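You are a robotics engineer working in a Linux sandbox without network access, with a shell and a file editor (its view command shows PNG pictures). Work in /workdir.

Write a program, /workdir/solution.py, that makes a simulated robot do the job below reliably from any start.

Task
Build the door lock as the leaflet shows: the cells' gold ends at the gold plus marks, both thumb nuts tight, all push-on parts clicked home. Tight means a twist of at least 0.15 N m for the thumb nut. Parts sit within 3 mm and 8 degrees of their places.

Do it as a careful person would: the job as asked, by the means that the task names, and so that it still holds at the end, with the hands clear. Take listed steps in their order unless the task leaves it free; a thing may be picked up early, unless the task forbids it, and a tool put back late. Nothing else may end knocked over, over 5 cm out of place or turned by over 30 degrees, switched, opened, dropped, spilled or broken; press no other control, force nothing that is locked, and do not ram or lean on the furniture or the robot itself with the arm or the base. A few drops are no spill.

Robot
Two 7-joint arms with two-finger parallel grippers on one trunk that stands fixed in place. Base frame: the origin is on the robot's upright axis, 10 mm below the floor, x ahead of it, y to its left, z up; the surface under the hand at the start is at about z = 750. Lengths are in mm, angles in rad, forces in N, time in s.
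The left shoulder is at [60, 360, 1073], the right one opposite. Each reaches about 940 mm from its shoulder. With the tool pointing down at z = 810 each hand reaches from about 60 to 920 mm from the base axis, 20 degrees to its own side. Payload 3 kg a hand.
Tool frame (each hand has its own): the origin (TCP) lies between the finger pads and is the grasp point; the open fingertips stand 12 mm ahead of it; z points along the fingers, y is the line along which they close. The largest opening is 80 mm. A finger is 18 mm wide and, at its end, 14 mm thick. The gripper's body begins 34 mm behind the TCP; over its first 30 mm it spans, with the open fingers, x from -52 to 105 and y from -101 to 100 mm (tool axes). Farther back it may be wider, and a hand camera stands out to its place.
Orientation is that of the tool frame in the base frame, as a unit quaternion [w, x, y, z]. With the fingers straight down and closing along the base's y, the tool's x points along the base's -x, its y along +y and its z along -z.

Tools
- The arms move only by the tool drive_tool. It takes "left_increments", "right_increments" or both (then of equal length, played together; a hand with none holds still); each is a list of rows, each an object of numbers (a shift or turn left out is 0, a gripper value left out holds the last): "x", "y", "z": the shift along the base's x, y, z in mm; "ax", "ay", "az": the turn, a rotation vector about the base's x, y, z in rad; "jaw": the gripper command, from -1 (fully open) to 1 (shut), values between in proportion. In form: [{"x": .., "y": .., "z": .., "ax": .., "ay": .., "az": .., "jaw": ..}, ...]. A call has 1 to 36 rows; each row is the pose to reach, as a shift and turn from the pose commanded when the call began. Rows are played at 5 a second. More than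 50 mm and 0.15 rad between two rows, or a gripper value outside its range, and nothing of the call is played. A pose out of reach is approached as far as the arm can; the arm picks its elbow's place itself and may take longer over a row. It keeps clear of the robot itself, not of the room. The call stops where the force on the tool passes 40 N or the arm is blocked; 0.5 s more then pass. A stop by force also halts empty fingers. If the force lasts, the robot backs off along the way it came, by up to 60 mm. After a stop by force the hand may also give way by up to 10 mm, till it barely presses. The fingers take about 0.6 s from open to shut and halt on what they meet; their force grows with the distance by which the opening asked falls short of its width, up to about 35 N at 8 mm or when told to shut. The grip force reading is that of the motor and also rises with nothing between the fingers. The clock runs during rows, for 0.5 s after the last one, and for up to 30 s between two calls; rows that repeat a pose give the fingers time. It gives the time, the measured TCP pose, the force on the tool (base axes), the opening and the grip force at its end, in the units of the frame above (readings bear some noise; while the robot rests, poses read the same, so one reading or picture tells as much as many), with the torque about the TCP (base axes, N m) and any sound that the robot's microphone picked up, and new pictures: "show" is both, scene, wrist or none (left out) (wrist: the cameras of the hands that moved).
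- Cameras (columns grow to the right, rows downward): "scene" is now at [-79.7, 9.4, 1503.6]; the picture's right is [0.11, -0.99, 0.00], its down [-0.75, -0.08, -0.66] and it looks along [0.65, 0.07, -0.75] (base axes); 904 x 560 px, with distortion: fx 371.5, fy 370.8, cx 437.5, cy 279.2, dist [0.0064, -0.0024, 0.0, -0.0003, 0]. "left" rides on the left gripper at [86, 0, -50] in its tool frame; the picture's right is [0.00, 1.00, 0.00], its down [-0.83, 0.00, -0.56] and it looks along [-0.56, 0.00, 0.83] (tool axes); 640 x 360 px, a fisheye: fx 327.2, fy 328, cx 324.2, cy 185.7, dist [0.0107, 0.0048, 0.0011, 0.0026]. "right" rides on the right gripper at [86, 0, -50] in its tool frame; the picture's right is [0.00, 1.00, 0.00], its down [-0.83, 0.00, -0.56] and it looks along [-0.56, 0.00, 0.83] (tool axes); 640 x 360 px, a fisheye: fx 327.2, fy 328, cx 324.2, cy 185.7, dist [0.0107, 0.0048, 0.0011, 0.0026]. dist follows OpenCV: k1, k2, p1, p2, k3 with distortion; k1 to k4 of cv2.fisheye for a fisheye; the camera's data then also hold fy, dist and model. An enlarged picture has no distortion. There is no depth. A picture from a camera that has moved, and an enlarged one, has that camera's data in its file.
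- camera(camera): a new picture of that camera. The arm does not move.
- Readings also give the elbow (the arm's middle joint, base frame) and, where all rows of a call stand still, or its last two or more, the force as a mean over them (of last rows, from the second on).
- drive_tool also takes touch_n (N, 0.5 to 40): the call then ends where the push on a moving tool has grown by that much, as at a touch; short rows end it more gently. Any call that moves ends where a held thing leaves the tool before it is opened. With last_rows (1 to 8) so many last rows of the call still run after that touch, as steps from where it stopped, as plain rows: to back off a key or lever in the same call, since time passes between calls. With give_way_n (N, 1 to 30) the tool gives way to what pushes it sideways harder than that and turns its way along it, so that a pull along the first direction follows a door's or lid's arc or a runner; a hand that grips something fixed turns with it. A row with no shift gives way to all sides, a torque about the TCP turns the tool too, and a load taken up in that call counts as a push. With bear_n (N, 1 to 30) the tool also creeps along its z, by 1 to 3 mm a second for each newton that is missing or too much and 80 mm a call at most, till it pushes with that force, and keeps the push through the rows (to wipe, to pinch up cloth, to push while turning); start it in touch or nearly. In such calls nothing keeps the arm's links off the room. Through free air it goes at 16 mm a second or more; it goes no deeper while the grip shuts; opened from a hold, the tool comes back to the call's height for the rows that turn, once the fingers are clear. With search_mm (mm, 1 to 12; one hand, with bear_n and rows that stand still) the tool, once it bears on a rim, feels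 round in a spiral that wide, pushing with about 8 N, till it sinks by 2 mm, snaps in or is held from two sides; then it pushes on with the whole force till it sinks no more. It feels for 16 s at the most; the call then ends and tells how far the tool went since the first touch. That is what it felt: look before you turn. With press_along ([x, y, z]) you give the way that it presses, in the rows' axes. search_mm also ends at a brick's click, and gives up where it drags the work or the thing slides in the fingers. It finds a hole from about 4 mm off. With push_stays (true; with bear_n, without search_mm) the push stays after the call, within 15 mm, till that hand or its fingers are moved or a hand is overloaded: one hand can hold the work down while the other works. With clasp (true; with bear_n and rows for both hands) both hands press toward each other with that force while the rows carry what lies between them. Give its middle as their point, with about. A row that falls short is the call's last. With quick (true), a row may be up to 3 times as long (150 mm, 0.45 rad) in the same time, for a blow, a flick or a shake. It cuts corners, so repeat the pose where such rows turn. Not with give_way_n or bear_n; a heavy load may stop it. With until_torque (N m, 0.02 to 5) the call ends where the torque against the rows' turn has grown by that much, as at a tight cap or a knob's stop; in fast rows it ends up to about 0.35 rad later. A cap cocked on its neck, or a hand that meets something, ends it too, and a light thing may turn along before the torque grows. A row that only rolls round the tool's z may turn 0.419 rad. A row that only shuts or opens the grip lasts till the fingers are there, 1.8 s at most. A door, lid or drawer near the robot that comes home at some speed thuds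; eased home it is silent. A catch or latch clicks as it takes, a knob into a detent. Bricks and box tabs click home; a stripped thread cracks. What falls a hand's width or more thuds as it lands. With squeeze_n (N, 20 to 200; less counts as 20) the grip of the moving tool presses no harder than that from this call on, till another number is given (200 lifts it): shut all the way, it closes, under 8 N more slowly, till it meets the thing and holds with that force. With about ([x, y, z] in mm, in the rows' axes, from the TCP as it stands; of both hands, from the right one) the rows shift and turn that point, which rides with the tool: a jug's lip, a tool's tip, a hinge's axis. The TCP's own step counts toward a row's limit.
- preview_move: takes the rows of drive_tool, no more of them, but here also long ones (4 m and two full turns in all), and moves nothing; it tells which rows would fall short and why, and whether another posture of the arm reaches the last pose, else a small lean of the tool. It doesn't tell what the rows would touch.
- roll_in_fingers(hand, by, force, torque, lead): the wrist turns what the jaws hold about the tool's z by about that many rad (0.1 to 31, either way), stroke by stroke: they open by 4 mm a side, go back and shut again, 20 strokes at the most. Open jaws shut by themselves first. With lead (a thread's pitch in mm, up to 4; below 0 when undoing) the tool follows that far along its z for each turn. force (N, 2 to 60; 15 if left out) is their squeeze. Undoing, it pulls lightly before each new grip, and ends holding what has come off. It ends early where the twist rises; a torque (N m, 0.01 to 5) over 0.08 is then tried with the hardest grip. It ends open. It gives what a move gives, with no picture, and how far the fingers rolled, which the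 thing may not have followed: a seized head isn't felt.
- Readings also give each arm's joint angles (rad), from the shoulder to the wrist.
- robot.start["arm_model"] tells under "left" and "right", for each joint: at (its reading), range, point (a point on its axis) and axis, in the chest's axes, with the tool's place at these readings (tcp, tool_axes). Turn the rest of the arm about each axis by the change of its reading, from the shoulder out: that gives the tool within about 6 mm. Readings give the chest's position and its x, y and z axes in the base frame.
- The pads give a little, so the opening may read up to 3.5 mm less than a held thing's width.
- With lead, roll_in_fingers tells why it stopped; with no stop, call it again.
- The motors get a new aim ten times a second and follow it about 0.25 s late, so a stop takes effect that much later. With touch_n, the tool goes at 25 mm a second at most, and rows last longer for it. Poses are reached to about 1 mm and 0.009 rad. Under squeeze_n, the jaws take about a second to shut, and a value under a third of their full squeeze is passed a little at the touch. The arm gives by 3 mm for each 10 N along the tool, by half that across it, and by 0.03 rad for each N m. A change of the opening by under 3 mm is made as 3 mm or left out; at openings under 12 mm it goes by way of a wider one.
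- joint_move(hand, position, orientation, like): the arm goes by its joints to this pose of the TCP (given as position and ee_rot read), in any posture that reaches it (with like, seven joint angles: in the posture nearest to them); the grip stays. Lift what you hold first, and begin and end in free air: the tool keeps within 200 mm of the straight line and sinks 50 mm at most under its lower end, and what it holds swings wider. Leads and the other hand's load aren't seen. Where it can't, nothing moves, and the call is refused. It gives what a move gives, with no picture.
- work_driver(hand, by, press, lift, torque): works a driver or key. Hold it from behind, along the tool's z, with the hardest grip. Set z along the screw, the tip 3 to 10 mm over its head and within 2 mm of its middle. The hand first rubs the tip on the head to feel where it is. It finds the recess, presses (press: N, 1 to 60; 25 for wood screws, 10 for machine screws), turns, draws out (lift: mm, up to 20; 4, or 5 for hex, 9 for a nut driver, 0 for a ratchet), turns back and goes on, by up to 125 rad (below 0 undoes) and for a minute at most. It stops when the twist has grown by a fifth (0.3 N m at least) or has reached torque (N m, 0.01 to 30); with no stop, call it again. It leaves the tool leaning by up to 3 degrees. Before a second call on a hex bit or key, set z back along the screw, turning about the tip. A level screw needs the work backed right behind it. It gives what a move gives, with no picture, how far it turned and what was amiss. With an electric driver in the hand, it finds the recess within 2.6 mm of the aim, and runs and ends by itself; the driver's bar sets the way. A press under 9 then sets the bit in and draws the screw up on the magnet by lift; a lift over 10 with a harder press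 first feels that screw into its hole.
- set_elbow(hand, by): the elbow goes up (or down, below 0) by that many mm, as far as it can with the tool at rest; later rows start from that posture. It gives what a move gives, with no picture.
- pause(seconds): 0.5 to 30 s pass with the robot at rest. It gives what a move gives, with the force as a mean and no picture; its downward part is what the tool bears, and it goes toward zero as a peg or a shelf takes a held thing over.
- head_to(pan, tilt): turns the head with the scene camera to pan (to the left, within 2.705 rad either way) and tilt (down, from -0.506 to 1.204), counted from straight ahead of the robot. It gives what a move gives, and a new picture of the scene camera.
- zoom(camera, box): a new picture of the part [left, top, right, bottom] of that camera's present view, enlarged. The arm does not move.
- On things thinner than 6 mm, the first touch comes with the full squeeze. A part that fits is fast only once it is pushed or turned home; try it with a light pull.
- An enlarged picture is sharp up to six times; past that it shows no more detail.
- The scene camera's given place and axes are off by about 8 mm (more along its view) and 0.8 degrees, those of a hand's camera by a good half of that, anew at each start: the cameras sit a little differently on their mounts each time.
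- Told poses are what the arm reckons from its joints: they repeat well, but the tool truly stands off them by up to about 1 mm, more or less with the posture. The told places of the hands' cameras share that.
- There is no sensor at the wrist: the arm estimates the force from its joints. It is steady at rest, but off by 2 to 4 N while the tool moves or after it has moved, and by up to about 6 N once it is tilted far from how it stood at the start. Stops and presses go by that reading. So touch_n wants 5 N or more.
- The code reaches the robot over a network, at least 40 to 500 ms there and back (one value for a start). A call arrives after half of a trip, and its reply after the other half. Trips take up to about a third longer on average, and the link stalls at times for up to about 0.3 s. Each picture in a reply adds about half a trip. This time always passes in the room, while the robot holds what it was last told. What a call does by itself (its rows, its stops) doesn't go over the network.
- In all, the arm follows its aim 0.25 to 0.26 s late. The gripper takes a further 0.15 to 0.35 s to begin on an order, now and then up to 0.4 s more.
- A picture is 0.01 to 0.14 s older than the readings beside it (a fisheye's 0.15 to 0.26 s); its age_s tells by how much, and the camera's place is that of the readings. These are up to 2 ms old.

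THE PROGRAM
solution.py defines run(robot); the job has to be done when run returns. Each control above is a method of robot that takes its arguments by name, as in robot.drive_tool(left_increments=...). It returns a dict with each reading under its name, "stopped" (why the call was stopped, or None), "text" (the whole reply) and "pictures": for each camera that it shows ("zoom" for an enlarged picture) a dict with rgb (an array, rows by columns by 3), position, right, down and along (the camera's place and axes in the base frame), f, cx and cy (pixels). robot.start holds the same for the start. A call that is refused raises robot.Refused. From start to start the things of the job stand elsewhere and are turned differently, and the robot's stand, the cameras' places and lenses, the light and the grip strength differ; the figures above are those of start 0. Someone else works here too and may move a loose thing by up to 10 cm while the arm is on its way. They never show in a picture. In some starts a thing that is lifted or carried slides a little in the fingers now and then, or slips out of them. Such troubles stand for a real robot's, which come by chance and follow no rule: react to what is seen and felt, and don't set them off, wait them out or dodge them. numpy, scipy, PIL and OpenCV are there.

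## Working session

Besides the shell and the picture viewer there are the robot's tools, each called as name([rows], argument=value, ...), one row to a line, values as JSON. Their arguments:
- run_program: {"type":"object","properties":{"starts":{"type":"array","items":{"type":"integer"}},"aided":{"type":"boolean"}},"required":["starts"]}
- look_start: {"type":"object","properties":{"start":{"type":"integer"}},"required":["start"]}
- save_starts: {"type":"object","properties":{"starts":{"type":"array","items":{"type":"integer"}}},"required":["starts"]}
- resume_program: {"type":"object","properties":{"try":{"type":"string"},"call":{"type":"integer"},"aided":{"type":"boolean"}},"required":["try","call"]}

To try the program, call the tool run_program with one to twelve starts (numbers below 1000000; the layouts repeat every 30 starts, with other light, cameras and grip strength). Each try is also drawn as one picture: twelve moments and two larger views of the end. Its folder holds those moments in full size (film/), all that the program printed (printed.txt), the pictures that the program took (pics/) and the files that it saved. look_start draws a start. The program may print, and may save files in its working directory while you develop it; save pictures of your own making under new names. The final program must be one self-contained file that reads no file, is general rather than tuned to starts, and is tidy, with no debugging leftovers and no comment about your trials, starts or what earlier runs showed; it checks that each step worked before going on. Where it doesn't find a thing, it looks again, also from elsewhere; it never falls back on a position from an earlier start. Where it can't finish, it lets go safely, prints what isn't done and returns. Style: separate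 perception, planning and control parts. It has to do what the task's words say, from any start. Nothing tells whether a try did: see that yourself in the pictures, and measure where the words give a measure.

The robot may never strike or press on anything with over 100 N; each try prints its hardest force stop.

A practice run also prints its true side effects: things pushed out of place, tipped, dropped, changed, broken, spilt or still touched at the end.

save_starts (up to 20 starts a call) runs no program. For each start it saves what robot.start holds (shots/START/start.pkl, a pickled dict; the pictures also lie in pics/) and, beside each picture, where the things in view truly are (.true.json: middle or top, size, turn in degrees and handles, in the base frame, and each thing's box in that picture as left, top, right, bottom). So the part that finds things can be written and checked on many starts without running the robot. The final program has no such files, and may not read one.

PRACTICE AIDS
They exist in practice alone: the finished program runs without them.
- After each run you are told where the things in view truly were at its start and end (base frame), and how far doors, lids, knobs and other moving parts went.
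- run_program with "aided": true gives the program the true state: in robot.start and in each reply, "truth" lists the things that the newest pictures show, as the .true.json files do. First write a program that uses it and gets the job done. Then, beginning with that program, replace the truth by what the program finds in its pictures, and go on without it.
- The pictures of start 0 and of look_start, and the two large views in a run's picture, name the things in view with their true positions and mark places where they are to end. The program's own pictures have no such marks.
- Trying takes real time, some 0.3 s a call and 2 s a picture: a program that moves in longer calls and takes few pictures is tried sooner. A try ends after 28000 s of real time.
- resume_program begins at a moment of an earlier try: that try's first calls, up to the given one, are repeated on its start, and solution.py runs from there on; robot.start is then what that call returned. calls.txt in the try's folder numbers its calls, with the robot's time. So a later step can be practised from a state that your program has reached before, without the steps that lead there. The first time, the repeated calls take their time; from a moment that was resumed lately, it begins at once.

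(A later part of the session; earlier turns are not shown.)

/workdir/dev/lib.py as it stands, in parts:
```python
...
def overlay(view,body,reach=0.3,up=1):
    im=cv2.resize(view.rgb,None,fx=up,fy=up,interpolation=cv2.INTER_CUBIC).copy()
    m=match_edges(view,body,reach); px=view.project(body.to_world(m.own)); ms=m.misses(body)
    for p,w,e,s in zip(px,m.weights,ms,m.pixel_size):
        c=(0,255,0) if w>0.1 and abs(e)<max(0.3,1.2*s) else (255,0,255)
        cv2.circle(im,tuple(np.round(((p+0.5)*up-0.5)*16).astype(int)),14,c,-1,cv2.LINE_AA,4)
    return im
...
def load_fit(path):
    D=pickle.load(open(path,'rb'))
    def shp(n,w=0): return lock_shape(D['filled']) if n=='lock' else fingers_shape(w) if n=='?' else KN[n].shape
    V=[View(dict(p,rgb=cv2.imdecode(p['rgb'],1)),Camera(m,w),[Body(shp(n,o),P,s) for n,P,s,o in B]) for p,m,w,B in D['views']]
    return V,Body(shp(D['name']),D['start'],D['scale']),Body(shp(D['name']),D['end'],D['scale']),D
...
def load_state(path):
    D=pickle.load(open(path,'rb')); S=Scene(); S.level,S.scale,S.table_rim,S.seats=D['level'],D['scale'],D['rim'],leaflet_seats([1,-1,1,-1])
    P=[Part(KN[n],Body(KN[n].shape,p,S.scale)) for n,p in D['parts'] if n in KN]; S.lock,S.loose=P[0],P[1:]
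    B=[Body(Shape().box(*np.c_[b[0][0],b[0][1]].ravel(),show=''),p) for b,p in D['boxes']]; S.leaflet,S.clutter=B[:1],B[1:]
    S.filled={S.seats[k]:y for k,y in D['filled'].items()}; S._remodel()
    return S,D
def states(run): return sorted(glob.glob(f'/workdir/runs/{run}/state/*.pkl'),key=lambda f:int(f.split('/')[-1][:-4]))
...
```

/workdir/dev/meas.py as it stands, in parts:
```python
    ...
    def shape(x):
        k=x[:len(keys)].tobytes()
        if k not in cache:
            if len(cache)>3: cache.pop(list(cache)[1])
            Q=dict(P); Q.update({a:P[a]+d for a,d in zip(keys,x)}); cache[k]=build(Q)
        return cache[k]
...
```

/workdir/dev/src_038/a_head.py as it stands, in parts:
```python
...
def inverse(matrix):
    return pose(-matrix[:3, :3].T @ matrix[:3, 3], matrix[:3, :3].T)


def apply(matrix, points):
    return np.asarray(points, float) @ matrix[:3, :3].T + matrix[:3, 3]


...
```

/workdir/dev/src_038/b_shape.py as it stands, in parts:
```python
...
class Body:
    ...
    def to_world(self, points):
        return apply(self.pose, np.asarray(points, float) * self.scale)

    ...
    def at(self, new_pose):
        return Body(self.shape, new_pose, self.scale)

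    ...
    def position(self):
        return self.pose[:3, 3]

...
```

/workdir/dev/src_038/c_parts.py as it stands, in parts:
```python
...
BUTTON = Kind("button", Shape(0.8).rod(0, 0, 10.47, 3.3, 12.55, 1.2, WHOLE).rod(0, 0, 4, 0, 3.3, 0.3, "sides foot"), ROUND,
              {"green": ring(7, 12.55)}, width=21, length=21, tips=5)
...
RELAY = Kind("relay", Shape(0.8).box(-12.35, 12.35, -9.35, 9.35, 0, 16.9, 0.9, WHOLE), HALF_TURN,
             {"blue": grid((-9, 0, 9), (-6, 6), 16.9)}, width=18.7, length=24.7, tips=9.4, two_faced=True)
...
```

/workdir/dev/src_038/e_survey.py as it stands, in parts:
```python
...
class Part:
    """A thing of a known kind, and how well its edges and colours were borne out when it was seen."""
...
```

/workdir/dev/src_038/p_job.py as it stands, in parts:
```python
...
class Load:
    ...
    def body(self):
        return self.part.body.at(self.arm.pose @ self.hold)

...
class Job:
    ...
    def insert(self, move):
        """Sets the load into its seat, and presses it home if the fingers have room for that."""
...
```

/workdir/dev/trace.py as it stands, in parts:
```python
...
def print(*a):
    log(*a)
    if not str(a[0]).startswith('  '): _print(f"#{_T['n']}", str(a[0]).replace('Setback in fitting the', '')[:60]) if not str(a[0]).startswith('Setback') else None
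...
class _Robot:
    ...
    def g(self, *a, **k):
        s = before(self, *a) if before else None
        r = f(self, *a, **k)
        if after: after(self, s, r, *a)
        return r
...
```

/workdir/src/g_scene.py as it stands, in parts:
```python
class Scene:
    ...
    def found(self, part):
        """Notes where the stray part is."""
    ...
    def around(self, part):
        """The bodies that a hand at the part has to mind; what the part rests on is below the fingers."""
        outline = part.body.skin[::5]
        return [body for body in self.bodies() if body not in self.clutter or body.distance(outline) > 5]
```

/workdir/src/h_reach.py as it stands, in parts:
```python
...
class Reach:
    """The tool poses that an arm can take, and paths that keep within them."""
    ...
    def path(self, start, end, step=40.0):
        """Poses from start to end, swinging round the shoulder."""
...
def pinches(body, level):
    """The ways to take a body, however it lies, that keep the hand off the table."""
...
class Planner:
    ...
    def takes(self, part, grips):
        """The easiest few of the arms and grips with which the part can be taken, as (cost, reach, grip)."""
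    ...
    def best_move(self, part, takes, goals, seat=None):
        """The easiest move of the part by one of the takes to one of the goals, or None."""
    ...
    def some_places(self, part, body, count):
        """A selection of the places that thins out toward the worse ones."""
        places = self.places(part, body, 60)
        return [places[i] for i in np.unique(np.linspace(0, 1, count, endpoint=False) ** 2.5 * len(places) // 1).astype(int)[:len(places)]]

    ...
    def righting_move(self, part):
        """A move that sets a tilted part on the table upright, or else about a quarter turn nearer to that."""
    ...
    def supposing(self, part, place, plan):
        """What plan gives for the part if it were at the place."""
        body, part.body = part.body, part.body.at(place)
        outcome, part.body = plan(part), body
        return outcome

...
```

```bash
cd /workdir && OMP_NUM_THREADS=1 python - <<'E'
import sys; sys.path.insert(0,'dev')
from lib import *
for f in states('039_start155')[9:14]:
    S,D=load_state(f); print(f[-8:],[(p.kind.name,p.body.position.round()) for p in S.loose if p.kind is BUTTON])
E
awk '/== 12 /{f=1} f' runs/039_start173/trace.txt | grep -v "settle\|follow_lock\|see_load" | cut -c1-140 | head -90
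```

```text
/349.pkl [('button', array([ 938., -284.,  751.]))]
/455.pkl [('button', array([ 938., -284.,  751.]))]
/471.pkl [('button', array([1026., -310.,  751.]))]
/563.pkl [('button', array([1026., -310.,  751.]))]
/660.pkl [('button', array([1026., -310.,  751.]))]
#554 1074s == 12 relay real 1535
#554 1074s   move relay left [ 487. -183.  738.] -> seat lean 0.0 cost 2.1 weak 0.0 w 26 tilt 0.0 0.0
#559 1092s      spot relay [ 0.2  0.8 -0.8] 4 sup 0.98 col 1.0
#562 1097s      take relay [-0.1 -0.3 -0.3] [0 0 0] sup 0.98
#564 1098s      took True width -0.6 34.6
#565 1098s    ! drive_tool stopped in row 8 (left hand): the held thing left the tool; the commanded pose is now the measured one
#565 1098s    DROP relay [534.4, -139.0, 780.1]
#565 1101s Setback in fitting the relay: the left arm was stopped: stopped in row 8 (left hand): the held thing left the tool; the commanded
#577 1112s   survey 7 of 7 lock 1.41 []
#577 1112s == 12 relay real 1586
#583 1141s   hunt relay [ 519. -158.] 13s at [ 519. -157.    8.] tilt 0.02 sup 0.80 col 0.98
#583 1141s   move relay right [ 519. -157.  737.] -> seat lean 0.0 cost 2.0 weak 0.0 w 26 tilt 0.0 0.0
#585 1158s      spot relay [ 0.2 -0.2  0.7] 9 sup 1.0 col 1.0
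#588 1163s      take relay [-0.2 -0.   0. ] [ 0  0 -6] sup 0.94
#590 1164s      took True width -0.6 35.0
#591 1164s    ! drive_tool stopped in row 19 (right hand): the held thing left the tool; the commanded pose is now the measured one
#591 1164s    DROP relay [664.0, 38.8, 820.7]
#591 1169s Setback in fitting the relay: the right arm was stopped: stopped in row 19 (right hand): the held thing left the tool; the comman
#603 1179s   survey 6 of 7 lock 1.35 []
#603 1179s == 12 relay real 1682
#610 1210s   hunt relay [653.  23.] 14s at [618.   1.  21.] tilt 1.57 sup 0.71 col 0.90
#610 1210s   move relay left [625.   6. 759.] -> [638.  14. 759.] lean 0.0 cost 1.7 weak 0.0 w 0 tilt 1.57 1.57
#612 1245s      spot relay [-0.1 -0.1  0.7] 0 sup 0.89 col 0.0
#615 1252s        lower 14.0 True [ 0.5 -0.4 -4.8] [-1.4  2.8  0.4]
#623 1270s   hunt relay [630.   9.] 13s at [618.   1.  21.] tilt 1.56 sup 0.71 col 0.91
#623 1270s   move relay left [625.   6. 759.] -> [638.  14. 759.] lean 0.0 cost 1.7 weak 0.0 w 0 tilt 1.56 1.56
#625 1305s      spot relay [0.1 0.2 0.3] 0 sup 0.96 col 0.0
#628 1312s        lower 14.0 True [ 0.1 -0.3 -5.8] [-0.5  1.9 -0.5]
#636 1329s   hunt relay [630.   9.] 12s at [618.   3.  20.] tilt 1.57 sup 0.73 col 0.89
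#636 1329s   move relay left [626.   7. 758.] -> [638.  16. 758.] lean 0.0 cost 1.7 weak 0.0 w 0 tilt 1.57 1.57
#638 1365s      spot relay [-0.   0.2  0.1] 0 sup 0.88 col 0.0
#641 1372s        lower 14.0 True [-0.7 -0.1 -5.6] [-1.   3.6  0.4]
#649 1389s   hunt relay [631.  11.] 20s at [618.   2.  21.] tilt 1.59 sup 0.74 col 0.88
#649 1389s   move relay left [625.   7. 759.] -> [638.  15. 759.] lean 0.0 cost 1.7 weak 0.0 w 0 tilt 1.59 1.59
#651 1425s      spot relay [ 0.3  2.5 -0. ] 0 sup 0.86 col 0.0
#654 1432s        lower 14.0 True [ 0.2 -0.1 -7.9] [-1.3  3.2  1.2]
#662 1449s   hunt relay [629.  12.] 13s at [617.   2.  20.] tilt 1.58 sup 0.72 col 0.91
#662 1449s   move relay left [625.   7. 758.] -> [637.  15. 758.] lean 0.0 cost 1.7 weak 0.0 w 0 tilt 1.58 1.58
#664 1485s      spot relay [0.2 0.3 0.1] 0 sup 0.8 col 0.0
#667 1492s        lower 14.0 True [ 0.2 -0.1 -6. ] [-0.7  3.7  0.9]
#675 1509s   hunt relay [630.  11.] 20s at [617.   2.  21.] tilt 1.57 sup 0.75 col 0.92
#675 1509s   move relay left [624.   7. 759.] -> [653.  26. 759.] lean 0.0 cost 1.7 weak 0.0 w 0 tilt 1.57 1.57
#677 1544s      spot relay [ 0.1 -0.3 -0.1] 0 sup 0.83 col 0.0
#680 1552s        lower 14.0 True [-0.2  0.1 -5.8] [0.2 2.9 1.1]
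#688 1569s   hunt relay [646.  22.] 13s at [617.   2.  20.] tilt 1.58 sup 0.71 col 0.91
#688 1569s   move relay left [625.   7. 758.] -> [654.  26. 758.] lean 0.0 cost 1.7 weak 0.0 w 0 tilt 1.58 1.58
#690 1604s      spot relay [-0.3 -0.4  0.8] 0 sup 0.92 col 0.0
#693 1611s        lower 14.0 True [-0.2 -0.2 -4.9] [-1.6  3.1  2.6]
#694 1611s    ! drive_tool stopped in row 6 (left hand): the force on the tool passed its limit at 40 N (the readings are from after the sto
#701 1626s   hunt relay [646.  21.] 21s at [618.   2.  20.] tilt 1.58 sup 0.69 col 0.92
#701 1626s   move relay left [625.   7. 758.] -> [637.  15. 758.] lean 0.0 cost 1.7 weak 0.0 w 0 tilt 1.58 1.58
#703 1662s      spot relay [-0.1  0.1  0.1] 0 sup 0.8 col 0.0
#706 1669s        lower 14.0 True [ 0.2 -1.2 -5.4] [-1.6  4.  -0.6]
#708 1675s Setback in fitting the relay: no way was found to bring the relay to its seat
#719 1683s   survey 6 of 7 lock 1.35 []
#719 1683s == 12 relay real 2786
#726 1713s   hunt relay [630.  11.] 13s at [618.   3.  21.] tilt 1.59 sup 0.74 col 0.88
#726 1713s   move relay left [626.   7. 759.] -> [638.  16. 759.] lean 0.0 cost 1.7 weak 0.0 w 0 tilt 1.59 1.59
#728 1749s      spot relay [ 0.2  2.5 -0.5] 1 sup 0.87 col 0.0
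#731 1756s        lower 14.0 True [-0.1  0.1 -7.9] [-0.5  3.7  2. ]
#739 1774s   hunt relay [631.  13.] 13s at [616.   1.  20.] tilt 1.58 sup 0.72 col 0.95
#739 1774s   move relay left [624.   6. 758.] -> [653.  25. 758.] lean 0.0 cost 1.7 weak 0.0 w 0 tilt 1.58 1.58
#741 1809s      spot relay [-0.1  0.4  0.3] 1 sup 0.8 col 0.0
#744 1816s        lower 14.0 True [ 0.1 -0.  -5.3] [-0.9  4.  -0.3]
#752 1834s   hunt relay [645.  20.] 13s at [616.   1.  20.] tilt 1.58 sup 0.70 col 0.91
#752 1834s   move relay left [624.   6. 758.] -> [653.  25. 758.] lean 0.0 cost 1.7 weak 0.0 w 0 tilt 1.58 1.58
#754 1869s      spot relay [-0.   2.5 -0.2] 0 sup 0.85 col 0.0
#757 1876s        lower 14.0 True [ 0.2  0.2 -7.4] [-0.8  2.7  0.7]
#765 1893s   hunt relay [645.  22.] 21s at [616.   1.  20.] tilt 1.58 sup 0.68 col 0.95
#765 1893s   move relay left [624.   6. 758.] -> [653.  25. 758.] lean 0.0 cost 1.7 weak 0.0 w 0 tilt 1.58 1.58
#767 1929s      spot relay [ 0.2  2.4 -0.2] 0 sup 0.85 col 0.0
#770 1936s        lower 14.0 True [-0.6 -0.1 -7.6] [-1.6  3.7  1.7]
#778 1953s   hunt relay [645.  22.] 13s at [619.   3.  21.] tilt 1.57 sup 0.76 col 0.88
#778 1953s   move relay left [627.   8. 759.] -> [639.  16. 759.] lean 0.0 cost 1.7 weak 0.0 w 0 tilt 1.57 1.57
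#780 1989s      spot relay [ 0.1 -0.1  0.2] 0 sup 0.9 col 0.0
#783 1996s        lower 14.0 True [ 0.2 -0.1 -5.5] [0.1 2.9 0.3]
#791 2013s   hunt relay [631.  12.] 13s at [620.   4.  20.] tilt 1.56 sup 0.72 col 0.88
#791 2013s   move relay left [627.   8. 758.] -> [640.  16. 758.] lean 0.0 cost 1.7 weak 0.0 w 0 tilt 1.56 1.56
#793 2048s      spot relay [0.1 0.1 0.4] 0 sup 0.89 col 0.0
#796 2056s        lower 14.0 True [ 0.5  0.4 -5.6] [-2.6  2.7  2.1]
#804 2073s   hunt relay [632.  12.] 21s at [622.   5.  20.] tilt 1.57 sup 0.76 col 0.89
#804 2073s   move relay left [629.  10. 758.] -> [642.  18. 758.] lean 0.0 cost 1.7 weak 0.0 w 0 tilt 1.57 1.57
#806 2108s      spot relay [-0.1  0.6 -0.5] 0 sup 0.9 col 0.0
#809 2116s        lower 14.0 True [-0.1 -0.4 -5.9] [-0.6  2.3  0.7]
#817 2133s   hunt relay [635.  14.] 13s at [623.   6.  20.] tilt 1.56 sup 0.73 col 0.90
#817 2133s   move relay left [630.  10. 758.] -> [643.  18. 758.] lean 0.0 cost 1.7 weak 0.0 w 0 tilt 1.56 1.56
#819 2168s      spot relay [0.2 0.5 0. ] 0 sup 0.95 col 0.0
#822 2176s        lower 14.0 True [-0.3  0.2 -5.7] [-1.1  2.5 -0.3]
#824 2181s Setback in fitting the relay: no way was found to bring the relay to its seat
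#835 2189s   survey 6 of 7 lock 1.35 []
```

```bash
cd /workdir && OMP_NUM_THREADS=1 python - <<'E'
import sys; sys.path.insert(0,'dev')
from lib import *
V,a,b,D=load_fit('runs/039_start173/fits/0623_hunt.pkl')
ims=[]
for v in V:
    w=v.around(b.middle,45); ims.append(cv2.resize(overlay(w,b),(520,520)))
cv2.imwrite('/tmp/a.png',np.hstack(ims)[...,::-1])
L=[p for n,p in D['known'] if n=='lock'][0]
print(inverse(L)@b.pose, D['scale'], apply(inverse(L),b.middle)/D['scale'])
E
awk '/== 12 /{f=1} f' runs/039_start173/trace.txt | grep  "hunt\|move\|Setback" | cut -c1-120 | awk 'NR>40 && NR%6==0' | head -40
```

```text
[[  0.79   -0.611  -0.051  96.039]
 [ -0.032   0.042  -0.999 -30.738]
 [  0.612   0.79    0.014  20.58 ]
 [  0.      0.      0.      1.   ]] 1.033721633466415 [ 92.476 -38.174  20.023]
#855 2280s   hunt relay [637.  15.] 21s at [625.   7.  20.] tilt 1.57 sup 0.76 col 0.89
#894 2460s   hunt relay [636.  13.] 13s at [624.   6.  20.] tilt 1.57 sup 0.76 col 0.92
#933 2639s   hunt relay [638.  16.] 13s at [623.   5.  21.] tilt 1.58 sup 0.76 col 0.89
#971 2786s   move relay left [630.  10. 758.] -> [643.  18. 758.] lean 0.0 cost 1.7 weak 0.0 w 0 tilt 1.56 1.56
#1010 2966s   move relay left [630.  10. 758.] -> [642.  18. 758.] lean 0.0 cost 1.7 weak 0.0 w 0 tilt 1.57 1.57
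#1049 3145s   move relay left [631.  10. 758.] -> [644.  19. 758.] lean 0.0 cost 1.7 weak 0.0 w 0 tilt 1.57 1.57
#1100 3351s   hunt relay [637.  14.] 12s at [626.   7.  21.] tilt 1.57 sup 0.74 col 0.93
#1139 3530s   hunt relay [640.  17.] 21s at [627.   8.  20.] tilt 1.57 sup 0.76 col 0.91
#1172 3698s Setback in fitting the relay: no way was found to bring the relay to its seat
#1216 3855s   move relay left [633.  12. 758.] -> [646.  21. 758.] lean 0.0 cost 1.7 weak 0.0 w 0 tilt 1.57 1.57
#1255 4034s   move relay left [633.  12. 758.] -> [646.  20. 758.] lean 0.0 cost 1.7 weak 0.0 w 0 tilt 1.57 1.57
#1306 4241s   hunt relay [640.  16.] 22s at [628.   8.  21.] tilt 1.59 sup 0.75 col 0.91
#1345 4419s   hunt relay [617.  -0.] 13s at [625.   7.  20.] tilt 1.57 sup 0.77 col 0.90
#1384 4599s   hunt relay [641.  17.] 13s at [629.   8.  20.] tilt 1.57 sup 0.75 col 0.90
#1422 4746s   move relay left [632.  12. 758.] -> [645.  20. 758.] lean 0.0 cost 1.7 weak 0.0 w 0 tilt 1.57 1.57
#1461 4924s   move relay left [632.  11. 758.] -> [645.  19. 758.] lean 0.0 cost 1.7 weak 0.0 w 0 tilt 1.57 1.57
#1500 5103s   move relay left [632.  11. 758.] -> [645.  19. 758.] lean 0.0 cost 1.7 weak 0.0 w 0 tilt 1.57 1.57
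#1551 5309s   hunt relay [638.  15.] 12s at [627.   7.  20.] tilt 1.57 sup 0.74 col 0.91
#1590 5489s   hunt relay [638.  15.] 14s at [625.   6.  20.] tilt 1.57 sup 0.75 col 0.93
#1629 5669s   hunt relay [635.  13.] 13s at [624.   5.  20.] tilt 1.57 sup 0.75 col 0.91
#1667 5816s   move relay left [630.   9. 758.] -> [642.  18. 758.] lean 0.0 cost 1.7 weak 0.0 w 0 tilt 1.57 1.57
#1706 5995s   move relay left [629.   8. 758.] -> [642.  17. 758.] lean 0.0 cost 1.7 weak 0.0 w 0 tilt 1.58 1.58
#1745 6175s   move relay left [628.   8. 758.] -> [641.  16. 758.] lean 0.0 cost 1.7 weak 0.0 w 0 tilt 1.58 1.58
```

View /tmp/a.png

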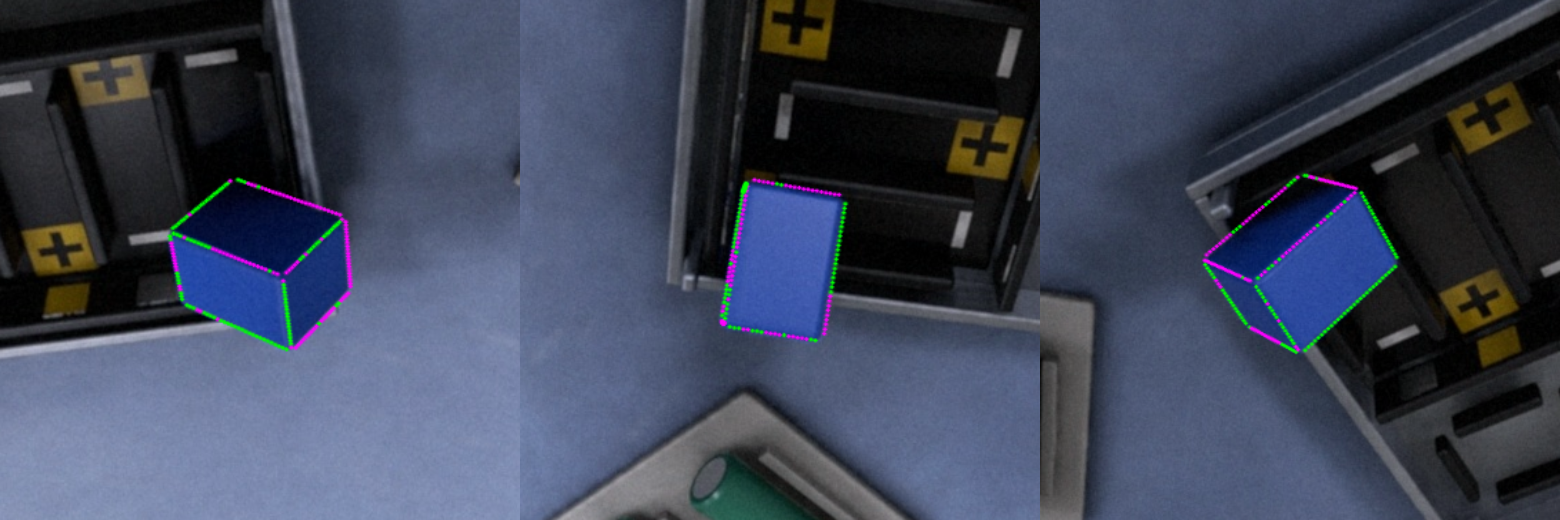

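```bash
cd /workdir && cat > /tmp/p173.py <<'E'
import sys; sys.path.insert(0,'dev')
from lib import *
S,D0=load_state('runs/039_start173/state/603.pkl')
V,a,b,D=load_fit('runs/039_start173/fits/0623_hunt.pkl')
S.lock.body=S.lock.body.at([p for n,p in D['known'] if n=='lock'][0])
part=Part(RELAY,b); S.stray=part; S.found(part)
P=Planner(S,[Reach(1),Reach(-1)])
G=pinches(part.body,S.level); print(len(G), sorted({round(g.width) for g in G}))
T=P.takes(part,G); print(len(T),[(round(c,1),round(g.width)) for c,r,g in T[:8]])
t=time.time(); m=P.righting_move(part); print(m and m.cost,time.time()-t)
places=P.some_places(part,part.body,30); print(len(places))
for p in places[:3]:
    m=P.best_move(part,T,[p]); print(m and m.cost, m and P.supposing(part,m.goal,P.righting_move))
E
OMP_NUM_THREADS=1 python /tmp/p173.py; sed -n '/^class Body/,$p' src/b_shape.py
```

```text
5156 [17]
52 [(np.float64(4.2), 17), (np.float64(3.2), 17), (np.float64(3.4), 17), (np.float64(3.4), 17), (np.float64(3.4), 17), (np.float64(3.5), 17), (np.float64(3.6), 17), (np.float64(3.6), 17)]
None 0.9065406322479248
30
3.380470577170505 None
3.369244165938519 None
3.4547797772943243 None
class Body:
    """A shape at a pose, at the size that it has here."""
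    shape: Shape
    pose: np.ndarray
    scale: float = 1.0

    def to_world(self, points):
        return apply(self.pose, np.asarray(points, float) * self.scale)

    def to_own(self, points):
        return apply(inverse(self.pose), points) / self.scale

    def at(self, new_pose):
        return Body(self.shape, new_pose, self.scale)

    def turned(self, rotation):
        """The body after that rotation about its middle."""
        return self.at(pose(self.middle, rotation) @ shifted(self.pose, -self.middle))

    def flipped(self, angle=HALF_TURN):
        return self.turned(turn(self.pose[:3, 0] * angle))

    def levelled(self):
        """The body tipped to stand upright or lie flat, if it is nearly so."""
        lean = wrap(tilt_of(self.pose), np.pi / 2)
        return self.turned(turn(unit(np.cross(self.pose[:3, 2], Z)) * lean)) if abs(lean) < 0.4 else self

    def resting_on(self, level):
        return self.at(shifted(self.pose, Z * (level - self.bottom)))

    @property
    def is_upright(self):
        return tilt_of(self.pose) < 0.1

    @property
    def skin(self):
        return self.to_world(self.shape.skin)

    @property
    def bottom(self):
        return self.skin[:, 2].min()

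    @property
    def position(self):
        return self.pose[:3, 3]

    @property
    def corners(self):
        return self.to_world(self.shape.corners)

    @property
    def middle(self):
        return self.corners.mean(axis=0)

    @property
    def radius(self):
        return norm(self.corners[0] - self.middle)

    def lattice(self):
        """Points that fill the box round the body."""
        low, high = self.shape.corners.min(axis=0), self.shape.corners.max(axis=0)
        return self.to_world(list(product(*(stations(a, b, 18) for a, b in zip(low, high)))))

    def hides(self, points, eye, margin=1.0):
        return self.shape.hides(self.to_own(points), self.to_own(eye), margin)

    def distance(self, points):
        return self.shape.distance(self.to_own(points)) * self.scale
```

```bash
cd /workdir && awk '/== 16 /{f=1} f' runs/039_start170/trace.txt | grep -v "settle\|follow_lock\|see_load" | cut -c1-150 | head -100
```

```text
#681 1286s == 16 cell real 1891
#681 1286s   move cell right [ 740. -210.  736.] -> seat lean 0.0 cost 3.2 weak 0.0 w 52 tilt 0.0 0.0
#683 1293s      spot cell [-3.8  1.   2. ] 4 sup 0.98 col 0.83
#686 1298s      take cell [-0.  -0.1  0.1] [0 0 1] sup 0.9
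#688 1300s      took True width -0.6 35.8
#689 1300s    ! drive_tool stopped in row 11 (right hand): the held thing left the tool; the commanded pose is now the measured one
#689 1300s    DROP cell [671.8, -119.3, 811.2]
#689 1304s Setback in fitting the cell: the right arm was stopped: stopped in row 11 (right hand): the held thing left the tool; the commanded pose is
#702 1314s   survey 3 of 3 lock 1.44 []
#702 1314s == 16 cell real 1945
#709 1346s   hunt cell [ 688. -134.] 14s at [ 734. -176.   10.] tilt 0.01 sup 0.74 col 0.99
#709 1346s   move cell right [ 734. -176.  739.] -> seat lean 0.0 cost 3.2 weak 0.0 w 52 tilt 0.0 0.0
#711 1364s      spot cell [-0.2  0.1 -0.4] 5 sup 0.96 col 0.83
#714 1369s      take cell [-0.  -0.3  0.4] [ 0  0 -1] sup 0.95
#716 1372s      took True width -0.6 35.7
#721 1383s        over [-0.2 -0.8 14.4]
#722 1386s        lower 17.4 True [ 0.5 -0.2  6. ] [ 1.4 -0.1  0.4]
#722 1386s      sunk cell True [ 0.5 -0.2  6. ]
#728 1399s        lower 17.0 True [-0.7 -0.3  5.5] [ 0.4 -1.9 -1.6]
#738 1409s        press 33.0 None [-1.6  0.4 -0.7] [-0.4 -2.2 -0.2]
#742 1412s      inspect cell [-0.6  0.2  0. ] [-1 -7 -6] sup 0.86
#742 1412s == 17 cell real 2070
#742 1412s   move cell right [ 689. -134.  736.] -> seat lean 0.0 cost 3.3 weak 0.0 w 52 tilt 0.0 0.0
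#744 1418s      spot cell [-1.3  0.3 -0.4] 67 sup 0.87 col 1.0
#747 1422s      take cell [ 0.  0. -0.] [ 0  0 -1] sup 0.77
#749 1425s      took True width -0.5 35.9
#753 1435s        over [ 0.3 -0.  14.5]
#754 1438s        lower 17.5 True [-0.   0.6  5. ] [ 0.  -1.1  2. ]
#754 1438s      sunk cell True [-0.   0.6  5. ]
#760 1450s        lower 17.0 True [-0.1 -0.3  5.8] [ 0.4 -1.7  0.9]
#767 1457s        press 33.0 None [ 0.3 -0.7  4.7] [ 0.7 -1.4 -0.2]
#769 1460s Setback in fitting the cell: the cell did not go home
#781 1471s   survey 1 of 1 lock 1.4 []
#781 1471s == 17 cell real 2173
#787 1509s        lower 17.0 True [-0.3 -0.1  4.3] [-0.4 -0.6  1. ]
#795 1517s        press 33.0 None [-0.3 -0.3  3.6] [ 0.6 -1.2  1.4]
#797 1520s Setback in fitting the cell: the cell did not go home
#808 1528s   survey 1 of 2 lock 1.36 []
#808 1528s == 17 cell real 2252
#815 1567s   hunt cell [535.  -7.] 14s at [536.  -6.  15.] tilt 0.10 sup 0.66 col 0.87
#815 1567s   move cell right [536.  -6. 744.] -> seat lean 0.0 cost 7.2 weak 3.5 w 52 tilt 0.0 0.0
#818 1589s      spot cell [-0.4  0.7  0.2] -82 sup 0.75 col 1.0
#821 1594s      take cell [-0.4 -0.8 -1. ] [ 0  0 -2] sup 0.73
#824 1597s      took True width 0.3 36.2
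#825 1597s    ! drive_tool stopped in row 3 (right hand): the held thing left the tool; the commanded pose is now the measured one
#825 1597s    DROP cell [540.3, -7.1, 811.1]
#825 1599s Setback in fitting the cell: the right arm was stopped: stopped in row 3 (right hand): the held thing left the tool; the commanded pose is 
#837 1608s   survey 2 of 2 lock 1.41 []
#837 1608s == 17 cell real 2356
#844 1648s   hunt cell [536.  53.] 13s at [532.  49.  15.] tilt 0.39 sup 0.70 col 1.00
#844 1648s   move cell left [533.  47. 745.] -> [539. 121. 738.] lean 0.44 cost 14.6 weak 12.3 w 15 tilt 0.39 0.11
#846 1671s      spot cell [ 0.   0.4 -0.1] 5 sup 0.79 col 1.0
#849 1676s      take cell [-0.1 -0.1 -0.1] [ 1  0 -2] sup 0.84
#851 1678s      took True width -1.1 35.8
#854 1688s        lower 23.0 False [ -0.4   0.1 -20.5] [-1.4 -1.4  5.1]
#857 1692s   move cell left [539. 120. 736.] -> seat lean 0.0 cost 2.9 weak 0.0 w 52 tilt 0.0 0.0
#859 1696s      spot cell [ 0.5  2.6 -1.9] -4 sup 1.0 col 1.0
#862 1701s      take cell [-0.2 -0.  -0. ] [0 0 0] sup 0.97
#864 1704s      took True width -0.5 36.2
#868 1712s        over [-0.7  0.6 14.3]
#869 1716s        lower 17.3 True [-0.1 -0.3  5.8] [-0.2  0.   0.2]
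#869 1716s      sunk cell True [-0.1 -0.3  5.8]
#875 1727s        lower 17.0 True [-1.   0.3  7.2] [ 0.5 -0.5 -0.9]
#885 1737s        press 33.0 None [ 0.8 -0.  -0.4] [-2.2 -0.2  2.5]
#889 1740s      inspect cell [-0.6 -0.7 -0.2] [ 6 -6 -9] sup 0.92
#889 1740s == 18 battery cover real 2506
#889 1740s   move battery cover right [ 872. -269.  736.] -> [ 740. -440.  736.] lean 0.25 cost 3.5 weak 0.0 w 38 tilt 0.0 0.0
#894 1756s      spot battery cover [ 1.9 -0.1 -1. ] 1 sup 0.94 col 1.0
#897 1761s      take battery cover [ 0.   0.  -0.1] [1 0 0] sup 0.92
#899 1764s      took True width -0.8 37.0
#902 1776s        lower 28.7 False [  0.8  -0.  -26.5] [ 0.9 -0.5  2.5]
#905 1781s   move battery cover right [ 741. -440.  736.] -> seat lean 0.0 cost 2.0 weak 0.0 w 38 tilt 0.0 0.0
#909 1793s      spot battery cover [-0.   0.4 -1. ] -1 sup 0.93 col 1.0
#912 1797s      take battery cover [-0.  -0.1 -0. ] [2 0 0] sup 0.77
#914 1799s      took True width -0.8 35.5
#919 1813s        over [-0.2  0.2 10.3]
#920 1816s        lower 13.3 True [0.6 0.3 4.6] [-0.2 -0.6  1.6]
#921 1816s    ! drive_tool stopped in row 3 (right hand): it sank and bears again, or is held from two sides; the commanded pose is now the measured o
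#921 1823s        feel 0 None [ 0.3 -1.   2.3] [ 0.7 -0.4  0.9] ['the right tool went since the first touch: [-0.3, -1.5, -2.2]']
#922 1825s        lower 5.3 True [ 0.4 -0.9  2.3] [ 0.6 -0.8  0.6]
#922 1825s      sunk battery cover True [ 0.4 -0.9  2.3]
#927 1829s    ! drive_tool heard: snap
#928 1831s        press 33.0 None [ 0.  -0.2 -0.7] [ 1.3 -1.1  1.3]
#932 1834s      inspect battery cover [0.3 0.1 0.1] [-1  0 -4] sup 0.87
#934 1843s The door lock is built.
#934 1843s end real 2633
```

```bash
cd /workdir && sed -n '1,/^class Body/p' src/b_shape.py; python -c "import mujoco" ; python -c "import pybullet"
```

```text
# =====================================================================================
# Models
# =====================================================================================

FAR = 15.0      # a gap beyond which its size is of no interest


class Shape:
    """A thing as solids that block the view, and as points along the edges that show in pictures.

    An edge point has a place on the core of its rounding, a tangent, the normals of the two faces
    that meet there, and the rounding's radius.
    """

    def __init__(self, spacing=1.5):
        self.spacing = spacing
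        self.rows = [np.zeros((0, 13))]
        self.boxes = []             # low corner, high corner and rounding
        self.rods = []              # x, y, radius, bottom, top and rounding
        self.frame = np.eye(4)      # where the solids' axes lie

    @cached_property
    def edges(self):
        return np.vstack(self.rows)

    @cached_property
    def corners(self):
        """The corners of the box round all solids."""
        ends = [box[:2] for box in self.boxes] + [((x - r, y - r, z0), (x + r, y + r, z1)) for x, y, r, z0, z1, _ in self.rods]
        return apply(self.frame, list(product(*zip(np.min(ends, axis=(0, 1)), np.max(ends, axis=(0, 1))))))

    @cached_property
    def skin(self):
        """Points all over the surface."""
        points, step = [], 1.6 * self.spacing
        for low, high, rounding in self.boxes:
            lattice = np.array(list(product(*(stations(a, b, step) for a, b in zip(low, high)))))
            shell = lattice[np.any((lattice == low) | (lattice == high), axis=1)]
            core = np.clip(shell, low + rounding, high - rounding)
            points.append(core + rounding * unit(shell - core))
        for x, y, radius, z0, z1, rounding in self.rods:
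            ends = product(stations(1, radius - rounding, step), (z0, z1))
            side = product([radius], stations(z0 + rounding, z1 - rounding, step))
            points += [np.add(ring(r, z, 36), (x, y, 0)) for r, z in (*ends, *side)]
        return np.vstack([apply(self.frame, np.vstack(points)), self.edges[self.edges[:, 12] == 0, :3]])

    def placed(self, frame):
        """A copy of the shape, moved to frame."""
        shape = Shape(self.spacing)
        shape.boxes, shape.rods, shape.frame = self.boxes, self.rods, frame @ self.frame
        directions = [self.edges[:, i:i + 3] @ frame[:3, :3].T for i in (3, 6, 9)]
        shape.rows = [np.hstack([apply(frame, self.edges[:, :3]), *directions, self.edges[:, 12:]])]
        return shape

    def _fractions(self, length):
        count = int(length / self.spacing + 0.37) + 1
        return (np.arange(count)[:, None] + 0.5) / count

    def _add(self, points, tangents, first, second, rounding):
        columns = np.broadcast_arrays(points, tangents, first, second)
        self.rows.append(np.hstack(columns + (np.full((len(points), 1), rounding),)))

    def line(self, start, end, first=Z, second=Z, rounding=0.0):
        start, end = np.array(start, float), np.array(end, float)
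        points = start + self._fractions(norm(end - start)) * (end - start)
        self._add(points, unit(end - start), first, second, rounding)
        return self

    def circle(self, x, y, z, radius, face=Z, side=0, rounding=0.0):
        """A round mark (side 0), an outer rim (side 1) or the rim of a hole (side -1)."""
        angle = 2 * np.pi * self._fractions(2 * np.pi * radius)
        outward = np.cos(angle) * X + np.sin(angle) * Y
        core = (x, y, z) + outward * (radius - side * rounding) - face * rounding
        self._add(core, np.cross(Z, outward), face, side * outward if side else face, rounding)
        return self

    def band(self, z, radius):
        """A mark round the side of a rod on the axis."""
        angle = 2 * np.pi * self._fractions(2 * np.pi * radius)
        outward = np.cos(angle) * X + np.sin(angle) * Y
        self._add(outward * radius + Z * z, np.cross(Z, outward), outward, outward, 0.0)
        return self

    def mark(self, x0, x1, y0, y1, z):
        corners = [(x0, y0, z), (x1, y0, z), (x1, y1, z), (x0, y1, z)]
        for start, end in zip(corners, corners[1:] + corners[:1]):
            self.line(start, end)
        return self

    def box(self, x0, x1, y0, y1, z0, z1, rounding=0.0, show="top sides"):
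        self.boxes.append((np.array((x0, y0, z0)), np.array((x1, y1, z1)), rounding))
        r = rounding
        corners = [(x0 + r, y0 + r), (x1 - r, y0 + r), (x1 - r, y1 - r), (x0 + r, y1 - r)]
        normals = [-Y, X, Y, -X]
        for i, (corner, normal) in enumerate(zip(corners, normals)):
            following = corners[(i + 1) % 4]
            if "top" in show:
                self.line((*corner, z1 - r), (*following, z1 - r), Z, normal, r)
            if "foot" in show:
                self.line((*corner, z0 + r), (*following, z0 + r), -Z, normal, r)
            if "seam" in show:
                self.line((*corner, z0) + r * normal, (*following, z0) + r * normal, normal, normal)
            if "sides" in show:
                self.line((*corner, z0 + r), (*corner, z1 - r), normal, normals[i - 1], r)
        return self

    def rod(self, x, y, radius, z0, z1, rounding=0.0, show="top sides", solid=True):
        if solid:
            self.rods.append((x, y, radius, z0, z1, rounding))
        if "top" in show:
            self.circle(x, y, z1, radius, Z, 1, rounding)
        if "foot" in show:
            self.circle(x, y, z0, radius, -Z, 1, rounding)
        if "sides" in show:
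            for way in (1, -1):
                ends = [(x, y, z0 + rounding), (x, y, z1 - rounding)][::way]
                self.line(*ends, 0 * Z, 0 * Z, radius)
        return self

    def gear(self, count, root, tip, root_width, tip_width, height):
        self.rod(0, 0, root, 0, height, show="")
        for k in range(count):
            rotation = turn(Z * 2 * np.pi * k / count)
            outline = [(root, -root_width / 2), (tip, -tip_width / 2), (tip, tip_width / 2), (root, root_width / 2)]
            corners = [rotation @ (x, y, height) for x, y in outline]
            normals = [unit(np.cross(b - a, Z)) for a, b in zip(corners, corners[1:])]
            for a, b, normal in zip(corners, corners[1:], normals):
                self.line(a, b, Z, normal)
            for i in (1, 2):
                self.line(corners[i] - Z * height, corners[i], normals[i - 1], normals[i])
            self.line(corners[1] - Z * height, corners[2] - Z * height, -Z, normals[1])
        return self

    def blank(self):
        """The gear as it looks when its teeth blur."""
        shape = Shape(self.spacing)
        for k, (x, y, radius, *rest) in enumerate(self.rods):
            shape.rod(x, y, radius + 1.6 * (k == 0), *rest, show="top sides foot")
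        return shape

    def outline(self, eye):
        """Where the edges lie as seen from eye, and which of them face it."""
        core, tangent, first, second = (self.edges[:, i:i + 3] for i in (0, 3, 6, 9))
        rounding = self.edges[:, 12:]
        distance = np.linalg.norm(eye - core, axis=1, keepdims=True)
        sight = (eye - core) / distance
        across = unit(np.cross(tangent, sight))
        between = first + second
        across[np.sum(across * between, axis=1) < 0] *= -1
        facing = np.sum(first * sight, axis=1) > 0, np.sum(second * sight, axis=1) > 0
        flank = ~first.any(axis=1)
        crease = facing[0] & facing[1]
        outward = np.where(crease[:, None], unit(between), unit(across + sight * rounding / distance))
        seen = (facing[0] | facing[1] | flank) & ~(crease & (rounding[:, 0] > 1.5))
        return core + outward * rounding, tangent, seen

    def hides(self, points, eye, margin):
        """Which of the points lie behind the solids, these grown by margin."""
        points, eye = apply(inverse(self.frame), points), apply(inverse(self.frame), eye)
        hidden = np.zeros(len(points), bool)
        ray = eye - points
        ray[np.abs(ray) < 1e-6] = 1e-6
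        near = 0.6 / np.linalg.norm(ray, axis=1)
        for low, high, rounding in self.boxes:
            grown = margin - 0.3 * rounding
            low, high = (low - grown - points) / ray, (high + grown - points) / ray
            enter, leave = np.minimum(low, high).max(axis=1), np.maximum(low, high).min(axis=1)
            hidden |= (leave > np.maximum(enter, near)) & (enter < 1)
        square = np.sum(ray[:, :2] ** 2, axis=1)
        for x, y, radius, z0, z1, rounding in self.rods:
            start, grown = points[:, :2] - (x, y), margin - 0.3 * rounding
            middle = -np.sum(start * ray[:, :2], axis=1) / square
            half = middle ** 2 - (np.sum(start ** 2, axis=1) - (radius + grown) ** 2) / square
            half = np.sqrt(np.maximum(half, 0))
            low, high = (z0 - grown - points[:, 2]) / ray[:, 2], (z1 + grown - points[:, 2]) / ray[:, 2]
            enter = np.maximum(middle - half, np.minimum(low, high))
            leave = np.minimum(middle + half, np.maximum(low, high))
            hidden |= (leave > np.maximum(enter, near)) & (enter < 1)
        return hidden

    def distance(self, points):
        """How far the nearest of the points is from the solids, up to FAR; below 0 inside."""
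        near = np.all((points > self.corners.min(axis=0) - FAR) & (points < self.corners.max(axis=0) + FAR), axis=1)
        if not near.any():
            return FAR
        points = apply(inverse(self.frame), points[near])
        gaps = [np.maximum(low - points, points - high) for low, high, _ in self.boxes]
        for x, y, radius, z0, z1, _ in self.rods:
            along = np.maximum(z0 - points[:, 2], points[:, 2] - z1)
            gaps.append(np.c_[np.hypot(points[:, 0] - x, points[:, 1] - y) - radius, along])
        return min(FAR, *(np.min(np.linalg.norm(np.maximum(gap, 0), axis=1) + np.minimum(gap.max(axis=1), 0))
                          for gap in gaps))


class Group(Shape):
    """Several shapes as one."""

    def __init__(self, members):
        super().__init__()
        corners = np.vstack([member.corners for member in members])
        self.members, self.rows = members, [member.edges for member in members]
        self.boxes = [(corners.min(axis=0), corners.max(axis=0), 0.0)]

    @cached_property
    def skin(self):
        return np.vstack([member.skin for member in self.members])

    def hides(self, points, eye, margin):
        return np.any([member.hides(points, eye, margin) for member in self.members], axis=0)

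    def distance(self, points):
        return min(member.distance(points) for member in self.members)


@dataclass(eq=False)
class Body:Traceback (most recent call last):
  File "<string>", line 1, in <module>
    import pybullet
ModuleNotFoundError: No module named 'pybullet'
```

```bash
cd /workdir && ls runs/039_start170 && ls runs/039_start170/fits | awk -F_ '$1>=738' | tr '\n' ' '; OMP_NUM_THREADS=1 python - <<'E'
import sys; sys.path.insert(0,'dev')
from lib import *
ims=[]
S,D0=load_state('runs/039_start170/state/889.pkl')
for f in ['0742_inspect','0757_follow','0783_follow','0815_hunt','0889_inspect','0907_follow']:
    n=int(f[:4]); g=[x for k in range(0,4) for x in glob.glob(f'runs/039_start170/fits/{n+k:04d}{f[4:]}*')]
    V,a,b,D=load_fit(g[0]); print(g[0])
    c=S.lock.body.to_world([(72,-22,10)])[0]
    w=V[-1].around(c,45); ims.append(cv2.resize(w.rgb,(560,int(560*w.rgb.shape[0]/w.rgb.shape[1]))))
ims=[np.pad(i,((0,max(0,560-i.shape[0])),(0,0),(0,0)))[:560] for i in ims]
cv2.imwrite('/tmp/a.png',np.vstack([np.hstack(ims[:3]),np.hstack(ims[3:])])[...,::-1])
E
```

```text
calls.txt
film
film.png
fits
pics
printed.txt
solution.py
state
trace.txt
0741_follow_lock.pkl 0742_inspect.pkl 0744_spot.pkl 0747_take.pkl 0749_see_load.pkl 0751_see_load.pkl 0752_follow_lock.pkl 0757_follow_lock.pkl 0784_follow_lock.pkl 0815_follow_lock.pkl 0815_hunt.pkl 0818_spot.pkl 0821_take.pkl 0824_see_load.pkl 0844_follow_lock.pkl 0844_hunt.pkl 0846_spot.pkl 0849_take.pkl 0851_see_load.pkl 0855_see_load.pkl 0859_spot.pkl 0862_take.pkl 0864_see_load.pkl 0866_see_load.pkl 0867_follow_lock.pkl 0872_follow_lock.pkl 0888_follow_lock.pkl 0889_inspect.pkl 0894_spot.pkl 0897_take.pkl 0899_see_load.pkl 0903_see_load.pkl 0907_follow_lock.pkl 0909_spot.pkl 0912_take.pkl 0914_see_load.pkl 0917_see_load.pkl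 0918_follow_lock.pkl 0931_follow_lock.pkl 0932_inspect.pkl runs/039_start170/fits/0742_inspect.pkl
runs/039_start170/fits/0757_follow_lock.pkl
runs/039_start170/fits/0784_follow_lock.pkl
runs/039_start170/fits/0815_hunt.pkl
runs/039_start170/fits/0889_inspect.pkl
runs/039_start170/fits/0907_follow_lock.pkl
```

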